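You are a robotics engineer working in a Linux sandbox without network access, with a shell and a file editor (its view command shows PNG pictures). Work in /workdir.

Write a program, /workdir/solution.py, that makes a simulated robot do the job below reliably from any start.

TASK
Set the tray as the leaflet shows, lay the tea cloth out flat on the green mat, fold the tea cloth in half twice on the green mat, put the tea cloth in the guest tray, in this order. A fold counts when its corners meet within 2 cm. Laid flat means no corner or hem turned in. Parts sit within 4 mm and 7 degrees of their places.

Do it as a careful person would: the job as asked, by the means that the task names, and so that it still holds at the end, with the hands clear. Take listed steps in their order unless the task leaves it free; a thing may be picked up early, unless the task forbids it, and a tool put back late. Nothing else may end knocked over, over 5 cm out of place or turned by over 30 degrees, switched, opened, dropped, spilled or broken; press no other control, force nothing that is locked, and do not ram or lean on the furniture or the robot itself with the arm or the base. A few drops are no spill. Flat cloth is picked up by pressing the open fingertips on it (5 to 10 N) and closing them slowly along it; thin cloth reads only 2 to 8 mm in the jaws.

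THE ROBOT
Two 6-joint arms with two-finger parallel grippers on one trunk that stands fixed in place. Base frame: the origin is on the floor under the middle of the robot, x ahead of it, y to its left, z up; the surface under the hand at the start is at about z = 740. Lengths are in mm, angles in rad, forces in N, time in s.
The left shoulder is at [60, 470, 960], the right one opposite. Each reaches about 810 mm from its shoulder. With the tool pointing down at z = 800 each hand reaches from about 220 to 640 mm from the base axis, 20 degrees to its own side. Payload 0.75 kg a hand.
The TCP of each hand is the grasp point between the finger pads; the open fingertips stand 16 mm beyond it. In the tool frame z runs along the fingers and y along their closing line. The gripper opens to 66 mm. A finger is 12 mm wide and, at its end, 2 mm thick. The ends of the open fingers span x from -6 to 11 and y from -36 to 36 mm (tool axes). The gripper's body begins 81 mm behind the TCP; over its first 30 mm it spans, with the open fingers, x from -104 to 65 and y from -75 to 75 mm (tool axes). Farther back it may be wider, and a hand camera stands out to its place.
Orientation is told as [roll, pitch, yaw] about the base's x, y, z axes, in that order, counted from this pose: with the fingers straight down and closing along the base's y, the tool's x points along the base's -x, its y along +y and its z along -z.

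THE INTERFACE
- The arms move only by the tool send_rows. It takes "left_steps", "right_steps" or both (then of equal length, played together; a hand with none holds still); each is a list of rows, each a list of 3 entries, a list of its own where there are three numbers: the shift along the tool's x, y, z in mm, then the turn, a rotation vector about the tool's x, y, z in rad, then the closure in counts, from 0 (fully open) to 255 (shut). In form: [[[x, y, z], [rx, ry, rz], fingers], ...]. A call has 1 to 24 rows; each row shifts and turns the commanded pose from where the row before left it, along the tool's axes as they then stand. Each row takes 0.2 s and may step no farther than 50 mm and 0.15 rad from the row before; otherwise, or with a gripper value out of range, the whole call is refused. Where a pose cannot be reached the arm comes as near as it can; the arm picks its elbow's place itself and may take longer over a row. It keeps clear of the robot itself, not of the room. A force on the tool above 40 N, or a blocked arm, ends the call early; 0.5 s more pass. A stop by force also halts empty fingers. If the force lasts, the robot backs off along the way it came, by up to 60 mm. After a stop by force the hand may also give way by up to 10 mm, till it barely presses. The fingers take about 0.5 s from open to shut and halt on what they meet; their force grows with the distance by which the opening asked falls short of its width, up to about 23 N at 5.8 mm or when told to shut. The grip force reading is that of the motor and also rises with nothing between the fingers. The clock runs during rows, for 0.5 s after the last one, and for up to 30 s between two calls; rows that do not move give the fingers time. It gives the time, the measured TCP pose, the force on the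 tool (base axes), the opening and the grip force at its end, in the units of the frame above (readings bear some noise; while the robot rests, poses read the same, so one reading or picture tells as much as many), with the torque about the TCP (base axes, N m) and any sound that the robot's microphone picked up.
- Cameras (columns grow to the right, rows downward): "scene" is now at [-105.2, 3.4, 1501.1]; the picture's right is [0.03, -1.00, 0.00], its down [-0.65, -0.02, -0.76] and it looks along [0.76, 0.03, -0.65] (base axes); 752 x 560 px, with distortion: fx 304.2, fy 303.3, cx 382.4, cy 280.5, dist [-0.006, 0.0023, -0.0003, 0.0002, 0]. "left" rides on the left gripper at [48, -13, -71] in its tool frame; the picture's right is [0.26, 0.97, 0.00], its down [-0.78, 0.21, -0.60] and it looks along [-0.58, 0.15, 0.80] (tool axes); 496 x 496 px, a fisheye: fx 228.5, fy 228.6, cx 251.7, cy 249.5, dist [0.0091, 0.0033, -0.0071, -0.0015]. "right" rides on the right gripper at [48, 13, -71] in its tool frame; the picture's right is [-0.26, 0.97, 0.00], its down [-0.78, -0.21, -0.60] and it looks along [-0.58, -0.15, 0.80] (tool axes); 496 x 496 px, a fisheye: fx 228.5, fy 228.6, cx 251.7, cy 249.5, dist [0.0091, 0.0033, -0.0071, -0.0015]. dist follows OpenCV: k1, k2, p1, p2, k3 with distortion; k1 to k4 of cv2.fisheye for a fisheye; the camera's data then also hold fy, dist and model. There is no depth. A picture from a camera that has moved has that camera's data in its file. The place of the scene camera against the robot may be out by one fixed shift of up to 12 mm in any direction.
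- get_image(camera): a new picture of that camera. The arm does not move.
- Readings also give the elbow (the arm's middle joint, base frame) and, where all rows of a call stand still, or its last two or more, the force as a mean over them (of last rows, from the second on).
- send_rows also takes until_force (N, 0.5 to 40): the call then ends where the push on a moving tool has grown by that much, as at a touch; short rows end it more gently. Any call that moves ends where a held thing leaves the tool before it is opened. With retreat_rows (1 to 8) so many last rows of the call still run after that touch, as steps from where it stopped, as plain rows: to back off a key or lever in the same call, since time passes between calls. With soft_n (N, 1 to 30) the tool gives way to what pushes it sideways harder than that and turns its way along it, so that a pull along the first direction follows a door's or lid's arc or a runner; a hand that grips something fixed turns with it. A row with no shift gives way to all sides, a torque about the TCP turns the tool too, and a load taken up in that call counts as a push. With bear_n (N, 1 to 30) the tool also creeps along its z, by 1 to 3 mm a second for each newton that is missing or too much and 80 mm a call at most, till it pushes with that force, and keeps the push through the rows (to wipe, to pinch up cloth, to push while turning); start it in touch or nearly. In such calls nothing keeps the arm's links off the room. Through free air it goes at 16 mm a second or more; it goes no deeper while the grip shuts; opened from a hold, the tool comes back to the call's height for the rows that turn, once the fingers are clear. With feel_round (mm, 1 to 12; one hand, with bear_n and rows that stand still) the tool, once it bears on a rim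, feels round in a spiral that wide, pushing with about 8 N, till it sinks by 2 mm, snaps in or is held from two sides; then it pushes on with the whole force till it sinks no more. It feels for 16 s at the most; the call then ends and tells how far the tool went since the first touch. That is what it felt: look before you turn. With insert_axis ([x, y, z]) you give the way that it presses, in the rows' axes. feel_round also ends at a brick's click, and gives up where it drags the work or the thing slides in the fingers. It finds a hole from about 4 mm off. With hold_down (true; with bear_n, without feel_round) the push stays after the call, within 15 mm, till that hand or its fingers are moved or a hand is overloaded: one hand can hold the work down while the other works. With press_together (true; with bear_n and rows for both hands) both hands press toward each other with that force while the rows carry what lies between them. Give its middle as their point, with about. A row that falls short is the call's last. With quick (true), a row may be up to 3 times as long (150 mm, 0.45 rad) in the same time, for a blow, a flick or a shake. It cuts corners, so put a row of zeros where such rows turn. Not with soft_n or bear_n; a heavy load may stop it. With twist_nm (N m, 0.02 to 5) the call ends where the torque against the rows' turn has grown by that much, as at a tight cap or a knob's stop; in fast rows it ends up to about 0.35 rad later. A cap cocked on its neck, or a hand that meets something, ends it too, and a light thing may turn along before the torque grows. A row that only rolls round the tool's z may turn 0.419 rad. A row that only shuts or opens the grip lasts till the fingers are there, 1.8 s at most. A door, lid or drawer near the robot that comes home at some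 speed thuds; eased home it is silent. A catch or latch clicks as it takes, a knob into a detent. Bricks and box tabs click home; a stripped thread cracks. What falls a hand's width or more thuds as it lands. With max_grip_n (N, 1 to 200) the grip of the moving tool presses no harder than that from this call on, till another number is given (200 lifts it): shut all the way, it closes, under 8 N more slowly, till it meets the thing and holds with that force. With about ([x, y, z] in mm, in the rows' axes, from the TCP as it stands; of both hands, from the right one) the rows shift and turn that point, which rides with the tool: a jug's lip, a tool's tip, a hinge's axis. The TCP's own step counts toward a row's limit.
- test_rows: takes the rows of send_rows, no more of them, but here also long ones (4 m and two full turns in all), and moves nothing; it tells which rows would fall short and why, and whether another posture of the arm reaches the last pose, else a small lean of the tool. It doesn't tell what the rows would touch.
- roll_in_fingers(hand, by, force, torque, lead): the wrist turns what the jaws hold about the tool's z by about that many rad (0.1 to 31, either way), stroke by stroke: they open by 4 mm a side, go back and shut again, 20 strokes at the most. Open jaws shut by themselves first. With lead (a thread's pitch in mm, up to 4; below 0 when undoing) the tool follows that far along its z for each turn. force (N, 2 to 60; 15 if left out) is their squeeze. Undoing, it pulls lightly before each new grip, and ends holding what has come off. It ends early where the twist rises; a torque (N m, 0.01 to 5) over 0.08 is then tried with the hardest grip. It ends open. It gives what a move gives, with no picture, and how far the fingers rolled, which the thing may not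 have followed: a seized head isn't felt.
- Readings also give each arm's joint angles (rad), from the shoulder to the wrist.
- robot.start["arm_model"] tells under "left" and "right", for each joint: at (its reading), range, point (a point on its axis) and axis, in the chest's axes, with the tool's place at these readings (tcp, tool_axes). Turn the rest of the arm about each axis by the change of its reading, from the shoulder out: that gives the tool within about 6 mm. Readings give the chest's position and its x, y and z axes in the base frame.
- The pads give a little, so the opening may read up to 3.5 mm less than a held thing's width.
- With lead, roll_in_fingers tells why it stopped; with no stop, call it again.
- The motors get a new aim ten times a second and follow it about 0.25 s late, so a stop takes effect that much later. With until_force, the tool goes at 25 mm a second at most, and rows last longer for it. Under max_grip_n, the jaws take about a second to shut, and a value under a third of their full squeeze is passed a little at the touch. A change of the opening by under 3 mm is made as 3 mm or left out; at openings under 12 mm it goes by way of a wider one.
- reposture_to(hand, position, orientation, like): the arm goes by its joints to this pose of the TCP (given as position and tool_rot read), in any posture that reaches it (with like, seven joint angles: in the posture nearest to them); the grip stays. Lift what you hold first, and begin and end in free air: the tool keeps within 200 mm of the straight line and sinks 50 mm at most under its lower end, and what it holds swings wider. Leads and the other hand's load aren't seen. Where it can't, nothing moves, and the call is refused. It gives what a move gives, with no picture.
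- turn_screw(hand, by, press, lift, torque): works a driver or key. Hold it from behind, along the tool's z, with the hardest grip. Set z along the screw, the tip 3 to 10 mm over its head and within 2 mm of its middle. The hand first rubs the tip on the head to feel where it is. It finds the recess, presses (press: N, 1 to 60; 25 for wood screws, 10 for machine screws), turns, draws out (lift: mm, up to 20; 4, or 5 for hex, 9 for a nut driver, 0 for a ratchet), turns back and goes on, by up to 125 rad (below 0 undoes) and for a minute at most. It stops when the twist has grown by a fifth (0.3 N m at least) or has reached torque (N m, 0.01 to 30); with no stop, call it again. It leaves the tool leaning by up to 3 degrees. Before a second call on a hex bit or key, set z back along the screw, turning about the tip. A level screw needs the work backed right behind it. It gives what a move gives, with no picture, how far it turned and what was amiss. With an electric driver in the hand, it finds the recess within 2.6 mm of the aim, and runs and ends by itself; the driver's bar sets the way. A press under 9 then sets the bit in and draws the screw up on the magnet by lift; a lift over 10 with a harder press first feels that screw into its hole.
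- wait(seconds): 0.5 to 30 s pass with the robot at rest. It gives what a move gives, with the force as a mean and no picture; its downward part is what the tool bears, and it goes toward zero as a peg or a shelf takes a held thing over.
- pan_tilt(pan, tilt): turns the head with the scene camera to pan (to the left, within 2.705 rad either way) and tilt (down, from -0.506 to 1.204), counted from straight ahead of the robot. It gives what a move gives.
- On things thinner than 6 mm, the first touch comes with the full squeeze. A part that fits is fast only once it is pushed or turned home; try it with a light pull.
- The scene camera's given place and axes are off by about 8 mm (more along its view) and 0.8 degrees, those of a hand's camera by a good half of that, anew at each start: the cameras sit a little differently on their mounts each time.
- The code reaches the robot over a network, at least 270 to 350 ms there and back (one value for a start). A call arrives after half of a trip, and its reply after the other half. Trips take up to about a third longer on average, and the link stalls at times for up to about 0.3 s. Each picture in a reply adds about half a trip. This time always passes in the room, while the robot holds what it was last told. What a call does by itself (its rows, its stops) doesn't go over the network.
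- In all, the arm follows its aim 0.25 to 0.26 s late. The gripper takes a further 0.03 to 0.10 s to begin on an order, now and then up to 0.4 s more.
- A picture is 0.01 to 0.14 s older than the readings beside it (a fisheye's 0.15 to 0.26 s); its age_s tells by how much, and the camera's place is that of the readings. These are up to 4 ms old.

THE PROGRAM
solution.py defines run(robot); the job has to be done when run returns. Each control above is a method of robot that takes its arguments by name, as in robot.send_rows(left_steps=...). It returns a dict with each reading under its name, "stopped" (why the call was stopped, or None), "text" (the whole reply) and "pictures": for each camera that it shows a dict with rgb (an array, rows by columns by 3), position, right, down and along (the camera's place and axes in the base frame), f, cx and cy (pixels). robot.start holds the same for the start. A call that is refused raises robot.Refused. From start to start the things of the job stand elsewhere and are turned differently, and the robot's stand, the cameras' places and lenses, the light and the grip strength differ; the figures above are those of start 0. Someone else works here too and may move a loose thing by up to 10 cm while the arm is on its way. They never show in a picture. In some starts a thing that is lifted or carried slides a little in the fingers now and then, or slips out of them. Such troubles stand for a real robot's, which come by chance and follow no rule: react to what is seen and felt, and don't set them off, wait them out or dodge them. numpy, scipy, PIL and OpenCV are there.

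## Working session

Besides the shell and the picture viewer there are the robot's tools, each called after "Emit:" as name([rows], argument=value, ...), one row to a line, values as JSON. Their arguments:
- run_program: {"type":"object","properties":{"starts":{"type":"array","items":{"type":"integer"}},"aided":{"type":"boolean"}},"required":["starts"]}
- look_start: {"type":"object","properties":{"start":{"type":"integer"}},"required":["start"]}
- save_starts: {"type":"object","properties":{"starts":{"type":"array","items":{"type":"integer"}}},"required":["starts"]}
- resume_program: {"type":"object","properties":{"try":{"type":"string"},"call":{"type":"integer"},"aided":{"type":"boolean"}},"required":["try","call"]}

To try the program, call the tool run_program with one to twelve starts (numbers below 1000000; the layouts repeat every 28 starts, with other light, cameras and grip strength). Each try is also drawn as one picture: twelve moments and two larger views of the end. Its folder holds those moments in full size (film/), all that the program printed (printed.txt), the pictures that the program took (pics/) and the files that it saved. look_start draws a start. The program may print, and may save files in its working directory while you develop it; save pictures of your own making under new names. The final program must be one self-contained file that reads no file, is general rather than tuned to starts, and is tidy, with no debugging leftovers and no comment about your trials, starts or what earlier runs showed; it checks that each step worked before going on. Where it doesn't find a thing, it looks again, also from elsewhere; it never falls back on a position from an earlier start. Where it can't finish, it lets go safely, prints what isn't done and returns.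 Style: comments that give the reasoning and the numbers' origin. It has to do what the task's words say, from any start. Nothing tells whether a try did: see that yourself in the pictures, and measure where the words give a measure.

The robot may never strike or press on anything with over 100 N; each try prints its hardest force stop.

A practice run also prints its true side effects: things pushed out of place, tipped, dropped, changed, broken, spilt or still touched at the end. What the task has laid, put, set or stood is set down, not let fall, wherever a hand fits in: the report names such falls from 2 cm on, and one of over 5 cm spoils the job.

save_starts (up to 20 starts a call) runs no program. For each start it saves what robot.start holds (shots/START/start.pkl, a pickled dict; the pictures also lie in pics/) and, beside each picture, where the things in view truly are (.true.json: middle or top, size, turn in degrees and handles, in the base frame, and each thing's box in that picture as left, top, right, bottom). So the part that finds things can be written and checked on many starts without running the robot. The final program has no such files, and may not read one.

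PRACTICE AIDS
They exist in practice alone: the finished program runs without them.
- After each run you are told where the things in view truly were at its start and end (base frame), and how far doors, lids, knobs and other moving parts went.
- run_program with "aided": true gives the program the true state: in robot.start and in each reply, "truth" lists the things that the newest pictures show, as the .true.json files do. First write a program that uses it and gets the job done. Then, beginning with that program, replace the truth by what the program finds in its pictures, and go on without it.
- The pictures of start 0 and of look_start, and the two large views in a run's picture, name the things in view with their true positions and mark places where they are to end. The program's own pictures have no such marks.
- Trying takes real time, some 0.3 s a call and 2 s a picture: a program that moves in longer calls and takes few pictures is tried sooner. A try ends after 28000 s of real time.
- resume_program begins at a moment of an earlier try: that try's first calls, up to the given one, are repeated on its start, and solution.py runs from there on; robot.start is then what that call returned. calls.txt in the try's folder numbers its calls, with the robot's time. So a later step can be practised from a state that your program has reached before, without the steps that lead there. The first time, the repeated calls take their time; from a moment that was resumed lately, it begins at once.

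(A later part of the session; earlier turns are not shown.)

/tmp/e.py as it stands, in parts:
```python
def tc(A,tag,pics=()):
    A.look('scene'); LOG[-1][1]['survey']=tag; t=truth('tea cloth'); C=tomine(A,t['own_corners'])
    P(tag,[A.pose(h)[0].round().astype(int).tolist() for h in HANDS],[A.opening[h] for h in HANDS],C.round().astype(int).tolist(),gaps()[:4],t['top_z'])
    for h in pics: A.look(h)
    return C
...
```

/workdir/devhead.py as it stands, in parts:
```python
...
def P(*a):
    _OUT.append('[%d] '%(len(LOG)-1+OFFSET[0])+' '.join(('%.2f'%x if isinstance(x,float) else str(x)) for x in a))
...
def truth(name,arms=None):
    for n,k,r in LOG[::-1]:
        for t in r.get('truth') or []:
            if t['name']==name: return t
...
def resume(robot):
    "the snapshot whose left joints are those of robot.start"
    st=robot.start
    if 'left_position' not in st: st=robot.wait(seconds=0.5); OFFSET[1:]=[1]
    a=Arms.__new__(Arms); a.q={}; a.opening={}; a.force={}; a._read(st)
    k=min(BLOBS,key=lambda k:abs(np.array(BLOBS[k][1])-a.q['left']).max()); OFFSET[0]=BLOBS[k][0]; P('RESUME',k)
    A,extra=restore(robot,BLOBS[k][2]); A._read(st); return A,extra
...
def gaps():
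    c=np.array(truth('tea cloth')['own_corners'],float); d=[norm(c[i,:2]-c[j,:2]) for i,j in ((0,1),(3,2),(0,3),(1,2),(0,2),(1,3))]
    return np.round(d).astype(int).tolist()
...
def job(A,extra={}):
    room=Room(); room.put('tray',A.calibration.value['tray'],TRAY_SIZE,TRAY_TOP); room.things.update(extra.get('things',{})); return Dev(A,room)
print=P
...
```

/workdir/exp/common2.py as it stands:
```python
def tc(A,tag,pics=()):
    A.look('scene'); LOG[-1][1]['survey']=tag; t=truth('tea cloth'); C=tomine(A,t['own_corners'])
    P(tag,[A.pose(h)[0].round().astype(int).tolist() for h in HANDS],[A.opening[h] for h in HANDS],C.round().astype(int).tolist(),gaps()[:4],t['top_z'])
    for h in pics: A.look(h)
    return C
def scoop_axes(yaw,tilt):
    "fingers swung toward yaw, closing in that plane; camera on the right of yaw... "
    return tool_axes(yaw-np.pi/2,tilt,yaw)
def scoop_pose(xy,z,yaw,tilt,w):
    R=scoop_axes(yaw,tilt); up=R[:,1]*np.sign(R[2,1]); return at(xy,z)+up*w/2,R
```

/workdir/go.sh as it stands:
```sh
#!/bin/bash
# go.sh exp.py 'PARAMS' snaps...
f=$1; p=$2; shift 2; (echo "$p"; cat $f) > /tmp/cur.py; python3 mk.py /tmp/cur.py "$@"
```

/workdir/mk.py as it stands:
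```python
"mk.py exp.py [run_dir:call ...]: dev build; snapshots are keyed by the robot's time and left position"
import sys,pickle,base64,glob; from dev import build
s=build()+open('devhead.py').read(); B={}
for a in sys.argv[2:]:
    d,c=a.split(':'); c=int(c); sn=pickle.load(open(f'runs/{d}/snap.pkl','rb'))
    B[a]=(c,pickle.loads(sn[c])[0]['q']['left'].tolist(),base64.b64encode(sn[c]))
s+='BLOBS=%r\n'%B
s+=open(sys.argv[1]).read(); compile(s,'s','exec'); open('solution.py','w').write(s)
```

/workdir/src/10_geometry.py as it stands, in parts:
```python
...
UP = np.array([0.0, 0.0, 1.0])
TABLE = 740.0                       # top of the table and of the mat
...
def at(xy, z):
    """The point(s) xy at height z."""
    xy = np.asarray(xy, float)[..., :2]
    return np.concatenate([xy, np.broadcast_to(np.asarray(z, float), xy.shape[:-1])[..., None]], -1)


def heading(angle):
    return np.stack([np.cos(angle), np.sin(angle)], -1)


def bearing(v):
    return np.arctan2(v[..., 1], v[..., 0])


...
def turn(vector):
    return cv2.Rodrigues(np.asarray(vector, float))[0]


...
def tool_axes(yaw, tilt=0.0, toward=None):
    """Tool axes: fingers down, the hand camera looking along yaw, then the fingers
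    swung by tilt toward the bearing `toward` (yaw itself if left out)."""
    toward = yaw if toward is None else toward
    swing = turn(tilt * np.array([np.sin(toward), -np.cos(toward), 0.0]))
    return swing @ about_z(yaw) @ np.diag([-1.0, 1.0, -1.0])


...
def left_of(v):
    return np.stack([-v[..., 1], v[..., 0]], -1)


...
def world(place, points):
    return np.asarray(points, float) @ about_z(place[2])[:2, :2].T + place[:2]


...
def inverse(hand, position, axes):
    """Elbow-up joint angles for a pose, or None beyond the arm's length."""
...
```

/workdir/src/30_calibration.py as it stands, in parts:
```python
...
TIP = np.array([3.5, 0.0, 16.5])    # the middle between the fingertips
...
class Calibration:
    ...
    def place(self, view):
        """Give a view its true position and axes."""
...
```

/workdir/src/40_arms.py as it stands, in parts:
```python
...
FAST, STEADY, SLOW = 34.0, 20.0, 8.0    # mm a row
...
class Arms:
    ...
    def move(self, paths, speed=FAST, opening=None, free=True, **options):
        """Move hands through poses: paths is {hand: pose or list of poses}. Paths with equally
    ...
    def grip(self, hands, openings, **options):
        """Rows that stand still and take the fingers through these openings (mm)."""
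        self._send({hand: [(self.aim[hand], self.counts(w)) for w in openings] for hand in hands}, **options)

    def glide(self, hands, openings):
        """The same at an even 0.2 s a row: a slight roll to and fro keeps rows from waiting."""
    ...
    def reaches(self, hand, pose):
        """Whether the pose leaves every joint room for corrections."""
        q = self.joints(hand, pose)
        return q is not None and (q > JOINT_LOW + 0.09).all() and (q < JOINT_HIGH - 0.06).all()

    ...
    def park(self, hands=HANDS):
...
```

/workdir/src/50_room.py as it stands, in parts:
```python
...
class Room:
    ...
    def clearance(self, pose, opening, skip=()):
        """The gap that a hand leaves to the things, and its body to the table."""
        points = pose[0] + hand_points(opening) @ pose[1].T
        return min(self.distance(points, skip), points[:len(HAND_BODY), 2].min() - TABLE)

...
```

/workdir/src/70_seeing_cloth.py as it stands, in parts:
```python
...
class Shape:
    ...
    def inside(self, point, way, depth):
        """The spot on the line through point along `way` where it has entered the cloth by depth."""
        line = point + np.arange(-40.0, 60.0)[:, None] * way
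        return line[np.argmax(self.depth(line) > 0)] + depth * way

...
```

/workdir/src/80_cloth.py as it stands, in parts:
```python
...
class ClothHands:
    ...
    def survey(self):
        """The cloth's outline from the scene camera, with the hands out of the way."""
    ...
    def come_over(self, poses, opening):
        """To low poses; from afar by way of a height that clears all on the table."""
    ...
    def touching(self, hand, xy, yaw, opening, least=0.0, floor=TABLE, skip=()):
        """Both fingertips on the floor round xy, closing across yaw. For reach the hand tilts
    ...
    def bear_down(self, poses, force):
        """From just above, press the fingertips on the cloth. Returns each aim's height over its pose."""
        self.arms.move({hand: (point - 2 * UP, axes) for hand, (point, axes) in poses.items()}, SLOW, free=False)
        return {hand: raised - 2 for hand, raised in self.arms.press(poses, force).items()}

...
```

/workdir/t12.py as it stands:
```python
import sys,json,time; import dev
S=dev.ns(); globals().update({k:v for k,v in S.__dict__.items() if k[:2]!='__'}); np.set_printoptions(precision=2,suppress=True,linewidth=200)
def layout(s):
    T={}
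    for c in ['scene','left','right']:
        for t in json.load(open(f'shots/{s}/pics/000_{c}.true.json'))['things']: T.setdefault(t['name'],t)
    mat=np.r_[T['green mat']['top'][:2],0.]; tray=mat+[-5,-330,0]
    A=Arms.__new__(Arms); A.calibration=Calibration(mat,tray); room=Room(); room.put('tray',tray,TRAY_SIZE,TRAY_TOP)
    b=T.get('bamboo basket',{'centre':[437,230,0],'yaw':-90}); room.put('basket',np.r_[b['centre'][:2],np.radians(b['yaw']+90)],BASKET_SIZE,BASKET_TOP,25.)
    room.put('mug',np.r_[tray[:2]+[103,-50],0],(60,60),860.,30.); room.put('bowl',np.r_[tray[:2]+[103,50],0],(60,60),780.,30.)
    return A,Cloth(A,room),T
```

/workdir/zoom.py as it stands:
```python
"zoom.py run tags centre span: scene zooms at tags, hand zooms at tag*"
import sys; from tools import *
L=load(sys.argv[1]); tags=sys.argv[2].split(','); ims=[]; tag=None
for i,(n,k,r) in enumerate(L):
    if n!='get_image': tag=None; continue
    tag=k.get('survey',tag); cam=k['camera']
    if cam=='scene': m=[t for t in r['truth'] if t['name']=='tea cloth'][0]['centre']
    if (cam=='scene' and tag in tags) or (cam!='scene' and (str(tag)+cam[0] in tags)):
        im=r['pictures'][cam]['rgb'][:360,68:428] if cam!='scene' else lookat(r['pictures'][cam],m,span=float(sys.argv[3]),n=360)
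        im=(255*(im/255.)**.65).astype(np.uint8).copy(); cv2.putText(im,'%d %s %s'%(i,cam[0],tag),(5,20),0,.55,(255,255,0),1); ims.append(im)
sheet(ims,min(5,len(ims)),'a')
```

```bash
cd /workdir
cat > exp/e53.py <<'EOF'
@harness
def run(robot):
    A,x=resume(robot); J=job(A,x); s=J.survey(); C=tc(A,'start'); h='right'
    v=heading(s.place[2]); u=left_of(v); mid=s.place[:2]-OFF*u
    spot=s.inside(mid-75*v,v,INS2); P('box',s.place,s.size,spot)
    pose=J.touching(h,spot,bearing(u),W2,0.2)
    J.come_over({h:(pose[0]+35*UP,pose[1])},W2); J.bear_down({h:pose},6.); tc(A,'on',[h])
    A.glide([h],np.linspace(W2,14,7)[1:]); A.grip([h],[0,0]); tc(A,'gripped',[h])
    A.move({h:(pose[0]+25*UP,pose[1])},SLOW); tc(A,'up',[h])
    box=world(J.tray,[-47,0]); end=box+[0,-62]; y0=bearing(u)
    def at_(xy,z,turned,lean):
        return (at(xy,TABLE+z),turn([lean,0,0])@tool_axes(y0+turned,.2*(1-turned/1.57)))
    T=np.pi/2+J.tray[2]-(y0-np.pi/2); P(T,box)
    path=[at_(spot+[0,-40],35,.4*T,0),at_(spot+[15,-90],45,.8*T,.2),at_([box[0],box[1]+140],55,T,.45)]
    P([A.reaches(h,p) for p in path]); A.move({h:path},10); tc(A,'turned',[h])
    path=[at_(box+[0,60],60,T,.6),at_(box+[0,-10],45,T,.72),at_(end,22,T,.72)]
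    P([A.reaches(h,p) for p in path],[J.room.clearance(p,14) for p in path]); A.move({h:path},10); tc(A,'in',[h])
    p,R=A.pose(h); up=R[:,1]*np.sign(R[2,1])
    A.move({h:(p+7*up,R)},4,opening=14.); A.grip([h],[14.]); A.move({h:[(p+7*up-d*R[:,2]+z*UP,R) for d,z in ((30,-8),(50,10),(60,60))]},8); tc(A,'free',[h])
    A.park(); tc(A,'end'); P(gaps(),truth('guest tray'))
EOF
(cat exp/common2.py exp/e53.py) > /tmp/e.py; ./go.sh /tmp/e.py "OFF=10;INS2=16;W2=52." 077_start22:201 2>&1; rm v/a.png
```

```text
(no output)
```

Emit:
resume_program(try="077_start22", call=201, aided=true)

```text
start 22: the program ran to its end; ended at 489 s after 14 calls; force stops 0; side effects: gt cloth is still touched; picture: runs/080_start22/film.png
truly, at the start (base frame, mm): drip bowl middle [605.0, 271.0, 755.0], turned -81.0 degrees; tea mug middle [740.0, 322.0, 777.0], turned 99.0 degrees; tea infuser middle [618.0, 445.0, 764.0], turned -53.0 degrees; mug lid middle [527.0, 377.0, 754.0], turned 92.0 degrees; tea cloth middle [361.0, 362.0, 760.0], its own corners [[282.0, 439.0, 750.0], [296.0, 270.0, 749.0], [430.0, 276.0, 745.0], [437.0, 454.0, 745.0]], 32% lying open; green mat top [465.0, 30.0, 740.0], turned -90.0 degrees; tray top [413.0, -300.0, 746.0], turned -90.0 degrees; bamboo basket middle [363.0, 362.0, 755.0], turned -88.0 degrees
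truly, at the end (base frame, mm): drip bowl middle [605.0, 271.0, 755.0], turned -81.0 degrees; tea mug middle [740.0, 322.0, 777.0], turned 99.0 degrees; tea infuser middle [618.0, 445.0, 764.0], turned -53.0 degrees; mug lid middle [527.0, 377.0, 754.0], turned 92.0 degrees; tea cloth middle [397.0, -22.0, 750.0], its own corners [[472.0, -108.0, 744.0], [472.0, -85.0, 749.0], [466.0, -83.0, 742.0], [466.0, -83.0, 744.0]], 25% lying open; green mat top [465.0, 30.0, 740.0], turned -90.0 degrees; tray top [413.0, -300.0, 746.0], turned -90.0 degrees; guest tray middle [460.0, -300.0, 748.0], turned 180.0 degrees; bamboo basket middle [363.0, 360.0, 755.0], turned -88.0 degrees
```

```bash
cd /workdir; cat runs/080_start22/out.txt | cut -c1-250; python3 zoom.py 080 onr,grippedr,upr,up,turned,turnedr,in,inr,freer,end 360 2>&1
```

```text
[201] RESUME 077_start22:201
[203] SURVEY in t 465 area 0.26 box 163 167 0.27 763.00 [[494, -100, 742], [493, -79, 749], [485, -75, 742], [486, -75, 744]] [21, 1, 26, 9, 27, 8]
[203] SNAP
[204] start [[291, 640, 986], [289, -640, 985]] [23.8, 23.5] [[494, -100, 742], [493, -79, 749], [485, -75, 742], [486, -75, 744]] [21, 1, 26, 9] 763.00
[204] box [415.4 -21.    0.1] [163.5 167.4] [351.3 -35.8]
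[207] on [[290, 640, 986], [352, -30, 745]] [23.8, 51.5] [[494, -100, 743], [494, -79, 749], [485, -75, 742], [486, -75, 744]] [21, 1, 26, 10] 761.00
[211] gripped [[290, 640, 986], [353, -28, 745]] [23.8, 6.2] [[472, -110, 743], [473, -87, 749], [466, -84, 742], [466, -84, 744]] [23, 0, 27, 8] 773.00
[214] up [[290, 640, 986], [351, -31, 764]] [23.8, 2.9] [[472, -108, 744], [472, -85, 749], [466, -83, 742], [466, -83, 744]] [23, 0, 26, 6] 790.00
[215] 1.49 [ 412.9 -299.2]
[215] [np.True_, np.True_, False]
[215] Traceback (most recent call last):
  File "solution.py", line 1583, in go
    try: f(Rec(robot))
         ~^^^^^^^^^^^^
  File "solution.py", line 1659, in run
    P([A.reaches(h,p) for p in path]); A.move({h:path},10); tc(A,'turned',[h])
                                       ~~~~~~^^^^^^^^^^^^^
  File "solution.py", line 607, in move
    tracks = {hand: self._track(hand, path, lengths[hand], shares) for hand, path in paths.items()}
                    ~~~~~~~~~~~^^^^^^^^^^^^^^^^^^^^^^^^^^^^^^^^^^^
  File "solution.py", line 579, in _track
    raise Trouble("the %s hand can't reach %s" % (hand, poses[-1][0].round()))
<run_path>.Trouble: the right hand can't reach [ 413. -159.  795.]

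[215] real 50.32
```

View /workdir/v/a.png

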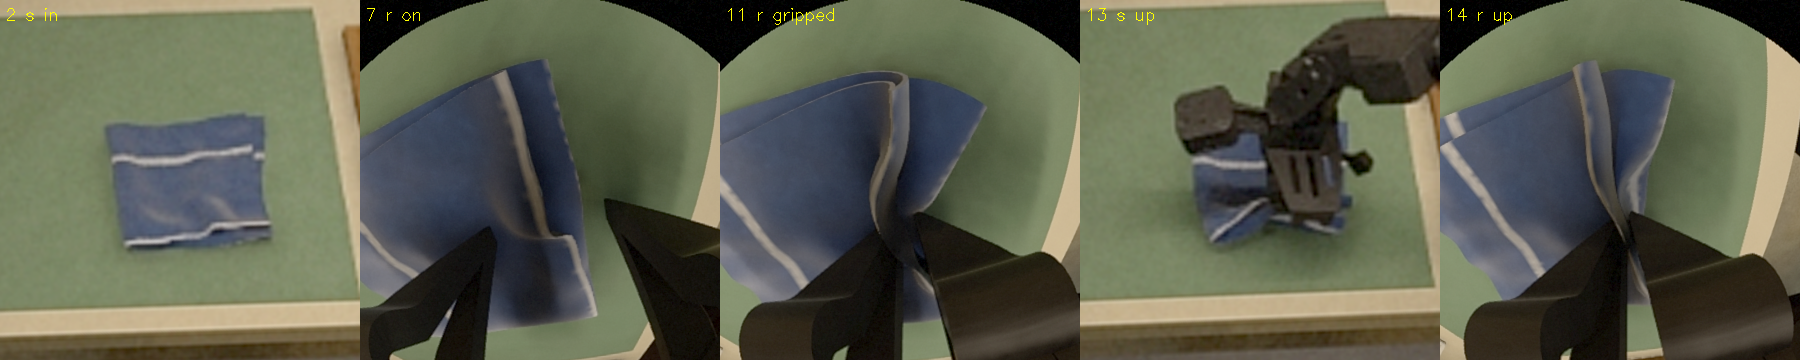

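```bash
cd /workdir && cat > /tmp/t.py <<'EOF'
exec(open('t12.py').read())
for s in (22,1,2,7,23):
    A,J,T=layout(s); box=world(J.tray,[-47,0]); print(s,box)
    for yaw in (0,np.pi):
        for dy,z,lean in ((140,55,.45),(60,60,.6),(-10,45,.72),(-62,22,.72),(-62,22,.3)):
            p=(at(box+[0,dy],TABLE+z),turn([lean,0,0])@tool_axes(yaw)); q=inverse('right',p[0]-p[1]@TIP,p[1]); print('  ',yaw>0,dy,q,A.reaches('right',p),round(J.room.clearance(p,14)))
EOF
python3 /tmp/t.py 2>&1 | head -60
```

```text
22 [ 413. -300.]
   False 140 [0.54 0.5  1.82 0.63 0.68 0.07] True 35
   False 60 [ 0.29  0.43  2.01  0.93  0.74 -0.42] True 14
   False -10 [ 0.05  0.48  2.08  1.04  0.87 -0.77] True 15
   False -62 [-0.1   0.55  2.07  0.99  0.9  -0.88] True 0
   False -62 [ 0.12  0.43  2.07  0.49  0.67 -0.27] True 3
   True 140 [ 0.55  0.49  1.84  0.64  0.67 -3.07] False 35
   True 60 [0.3  0.42 2.04 0.94 0.73 2.71] True 39
   True -10 [0.05 0.47 2.11 1.05 0.86 2.36] True 23
   True -62 [-0.1   0.54  2.09  1.    0.9   2.24] True 0
   True -62 [0.13 0.41 2.1  0.5  0.66 2.86] False 3
1 [ 413. -400.]
   False 140 [ 0.31  0.41  2.    0.69  0.71 -0.21] True 35
   False 60 [ 0.02  0.4   2.08  0.84  0.86 -0.61] True 14
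   False -10 [-0.23  0.5   2.04  0.86  1.01 -0.86] True 15
   False -62 [-0.36  0.59  1.97  0.79  1.05 -0.94] True 0
   False -62 [-0.16  0.43  2.06  0.44  0.75 -0.5 ] True 3
   True 140 [0.32 0.39 2.03 0.7  0.7  2.92] False 35
   True 60 [0.02 0.38 2.11 0.85 0.85 2.52] True 39
   True -10 [-0.23  0.49  2.07  0.87  1.    2.27] True 23
   True -62 [-0.37  0.58  2.    0.8   1.04  2.19] True 0
   True -62 [-0.16  0.42  2.09  0.45  0.74  2.63] True 3
2 [ 363. -250.]
   False 140 [0.71 0.48 1.87 0.63 0.59 0.22] True 35
   False 60 [ 0.48  0.37  2.13  1.05  0.62 -0.4 ] True 14
   False -10 [ 0.22  0.4   2.25  1.23  0.75 -0.83] True 15
   False -62 [ 0.05  0.47  2.27  1.19  0.79 -0.99] True 0
   False -62 [ 0.3   0.35  2.22  0.57  0.55 -0.19] True 3
   True 140 [ 0.73  0.47  1.89  0.64  0.57 -2.92] False 35
   True 60 [0.49 0.36 2.15 1.06 0.61 2.73] True 39
   True -10 [0.22 0.39 2.27 1.25 0.75 2.29] True 23
   True -62 [0.05 0.46 2.29 1.2  0.78 2.13] True 0
   True -62 [0.3  0.34 2.25 0.58 0.54 2.95] False 3
7 [ 463. -400.]
   False 140 [ 0.28  0.52  1.79  0.62  0.81 -0.15] True 35
   False 60 [ 0.02  0.51  1.86  0.78  0.93 -0.51] True 14
   False -10 [-0.2   0.6   1.83  0.83  1.07 -0.75] True 15
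   False -62 [-0.32  0.68  1.76  0.77  1.11 -0.82] True 0
   False -62 [-0.14  0.54  1.85  0.4   0.84 -0.42] True 3
   True 140 [0.28 0.5  1.82 0.63 0.79 2.98] False 35
   True 60 [0.02 0.49 1.9  0.79 0.92 2.61] True 39
   True -10 [-0.2   0.58  1.86  0.83  1.06  2.38] True 23
   True -62 [-0.32  0.67  1.79  0.78  1.1   2.3 ] True 0
   True -62 [-0.14  0.52  1.88  0.41  0.83  2.71] True 3
23 [ 363. -500.]
   False 140 [ 0.05  0.26  2.27  0.72  0.72 -0.52] True 35
   False 60 [-0.29  0.32  2.22  0.73  0.94 -0.84] True 14
   False -10 [-0.54  0.48  2.08  0.68  1.11 -1.02] True 15
   False -62 [-0.65  0.6   1.95  0.61  1.16 -1.07] True 0
   False -62 [-0.47  0.4   2.13  0.38  0.79 -0.76] True 3
   True 140 [0.05 0.24 2.3  0.72 0.71 2.61] True 35
   True 60 [-0.3   0.31  2.25  0.74  0.93  2.29] True 39
   True -10 [-0.55  0.47  2.1   0.68  1.11  2.11] True 23
   True -62 [-0.66  0.59  1.97  0.6   1.15  2.06] True 0
   True -62 [-0.48  0.38  2.16  0.38  0.78  2.37] True 3
```

```bash
cd /workdir && sed -i 's/pose=J.touching(h,spot,bearing(u),W2,0.2)/pose=J.touching(h,spot,bearing(-u),W2,-0.2)/; s/end=box+\[0,-62\]; y0=bearing(u)/end=box+[-OFF,-52]; y0=bearing(-u)/; s/\.2\*(1-turned\/1.57)/-.2*(1-turned\/1.57)/; s/(y0-np.pi\/2); P/(y0+np.pi\/2); P/' exp/e53.py && (cat exp/common2.py exp/e53.py) > /tmp/e.py; ./go.sh /tmp/e.py "OFF=10;INS2=16;W2=52." 077_start22:201 2>&1; rm v/a.png
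```

```text
(no output)
```

Emit:
resume_program(try="077_start22", call=201, aided=true)

```text
start 22: the program ran to its end; ended at 525 s after 32 calls; force stops 0; side effects: none; picture: runs/081_start22/film.png
truly, at the start (base frame, mm): drip bowl middle [605.0, 271.0, 755.0], turned -81.0 degrees; tea mug middle [740.0, 322.0, 777.0], turned 99.0 degrees; tea infuser middle [618.0, 445.0, 764.0], turned -53.0 degrees; mug lid middle [527.0, 377.0, 754.0], turned 92.0 degrees; tea cloth middle [361.0, 362.0, 760.0], its own corners [[282.0, 439.0, 750.0], [296.0, 270.0, 749.0], [430.0, 276.0, 745.0], [437.0, 454.0, 745.0]], 32% lying open; green mat top [465.0, 30.0, 740.0], turned -90.0 degrees; tray top [413.0, -300.0, 746.0], turned -90.0 degrees; bamboo basket middle [363.0, 362.0, 755.0], turned -88.0 degrees
truly, at the end (base frame, mm): drip bowl middle [605.0, 271.0, 755.0], turned -81.0 degrees; tea mug middle [740.0, 322.0, 777.0], turned 99.0 degrees; tea infuser middle [618.0, 445.0, 764.0], turned -53.0 degrees; mug lid middle [527.0, 377.0, 754.0], turned 92.0 degrees; tea cloth middle [407.0, -297.0, 753.0], its own corners [[507.0, -247.0, 747.0], [485.0, -243.0, 754.0], [481.0, -231.0, 749.0], [481.0, -241.0, 751.0]], 27% lying open; green mat top [465.0, 30.0, 740.0], turned -90.0 degrees; tray top [413.0, -300.0, 746.0], turned -90.0 degrees; bamboo basket middle [363.0, 360.0, 755.0], turned -88.0 degrees; red tin middle [410.0, -970.0, 750.0], turned -90.0 degrees
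```

```bash
cd /workdir; cat runs/081_start22/out.txt | cut -c1-250; python3 zoom.py 081 onr,grippedr,upr,up,turned,turnedr,in,inr,freer,end 360 2>&1
```

```text
[201] RESUME 077_start22:201
[203] SURVEY in t 465 area 0.26 box 163 167 0.27 763.00 [[494, -100, 742], [493, -79, 749], [485, -75, 742], [486, -75, 744]] [21, 1, 26, 9, 27, 8]
[203] SNAP
[204] start [[291, 640, 986], [289, -640, 985]] [23.8, 23.5] [[494, -100, 742], [493, -79, 749], [485, -75, 742], [486, -75, 744]] [21, 1, 26, 9] 763.00
[204] box [415.3 -20.9   0.1] [163.3 167.5] [351.2 -35.5]
[210] on [[290, 640, 986], [353, -30, 745]] [23.8, 51.7] [[494, -100, 743], [494, -79, 749], [485, -75, 742], [486, -75, 744]] [21, 1, 26, 10] 761.00
[214] gripped [[290, 640, 986], [354, -31, 745]] [23.8, 5.1] [[474, -109, 743], [474, -86, 749], [466, -84, 742], [467, -84, 744]] [23, 1, 26, 8] 773.00
[217] up [[290, 640, 986], [352, -33, 762]] [23.8, 2.9] [[473, -108, 744], [474, -85, 749], [466, -84, 742], [467, -83, 744]] [23, 1, 26, 8] 788.00
[218] 1.50 [ 412.9 -299.2]
[218] [np.True_, np.True_, np.True_]
[222] turned [[289, 640, 986], [415, -161, 797]] [23.8, 2.9] [[505, -64, 742], [482, -61, 746], [479, -66, 742], [480, -66, 743]] [23, 1, 25, 6] 822.00
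[223] [np.True_, np.True_, np.True_] [np.float64(38.87752507359346), np.float64(23.027734688104374), np.float64(0.027734688104374072)]
[225] in [[289, 640, 986], [405, -350, 763]] [23.8, 2.9] [[507, -247, 747], [485, -243, 754], [481, -231, 749], [481, -240, 751]] [22, 9, 27, 13] 784.00
[230] free [[289, 640, 986], [404, -385, 872]] [23.8, 13.9] [[507, -247, 747], [485, -243, 754], [481, -231, 749], [481, -241, 751]] [22, 10, 27, 13] 781.00
[233] end [[290, 640, 986], [290, -640, 985]] [23.8, 13.9] [[507, -247, 747], [485, -243, 754], [481, -231, 749], [481, -241, 751]] [22, 10, 27, 13] 781.00
[233] [22, 10, 27, 13, 31, 4] {'name': 'guest tray', 'centre': [460.0, -300.0, 748.0], 'size': [300.0, 206.0, 16.0], 'yaw': 180.0, 'tilt': 0, 'foot_top_z': [740.0, 756.0]}
[233] real 160.51
```

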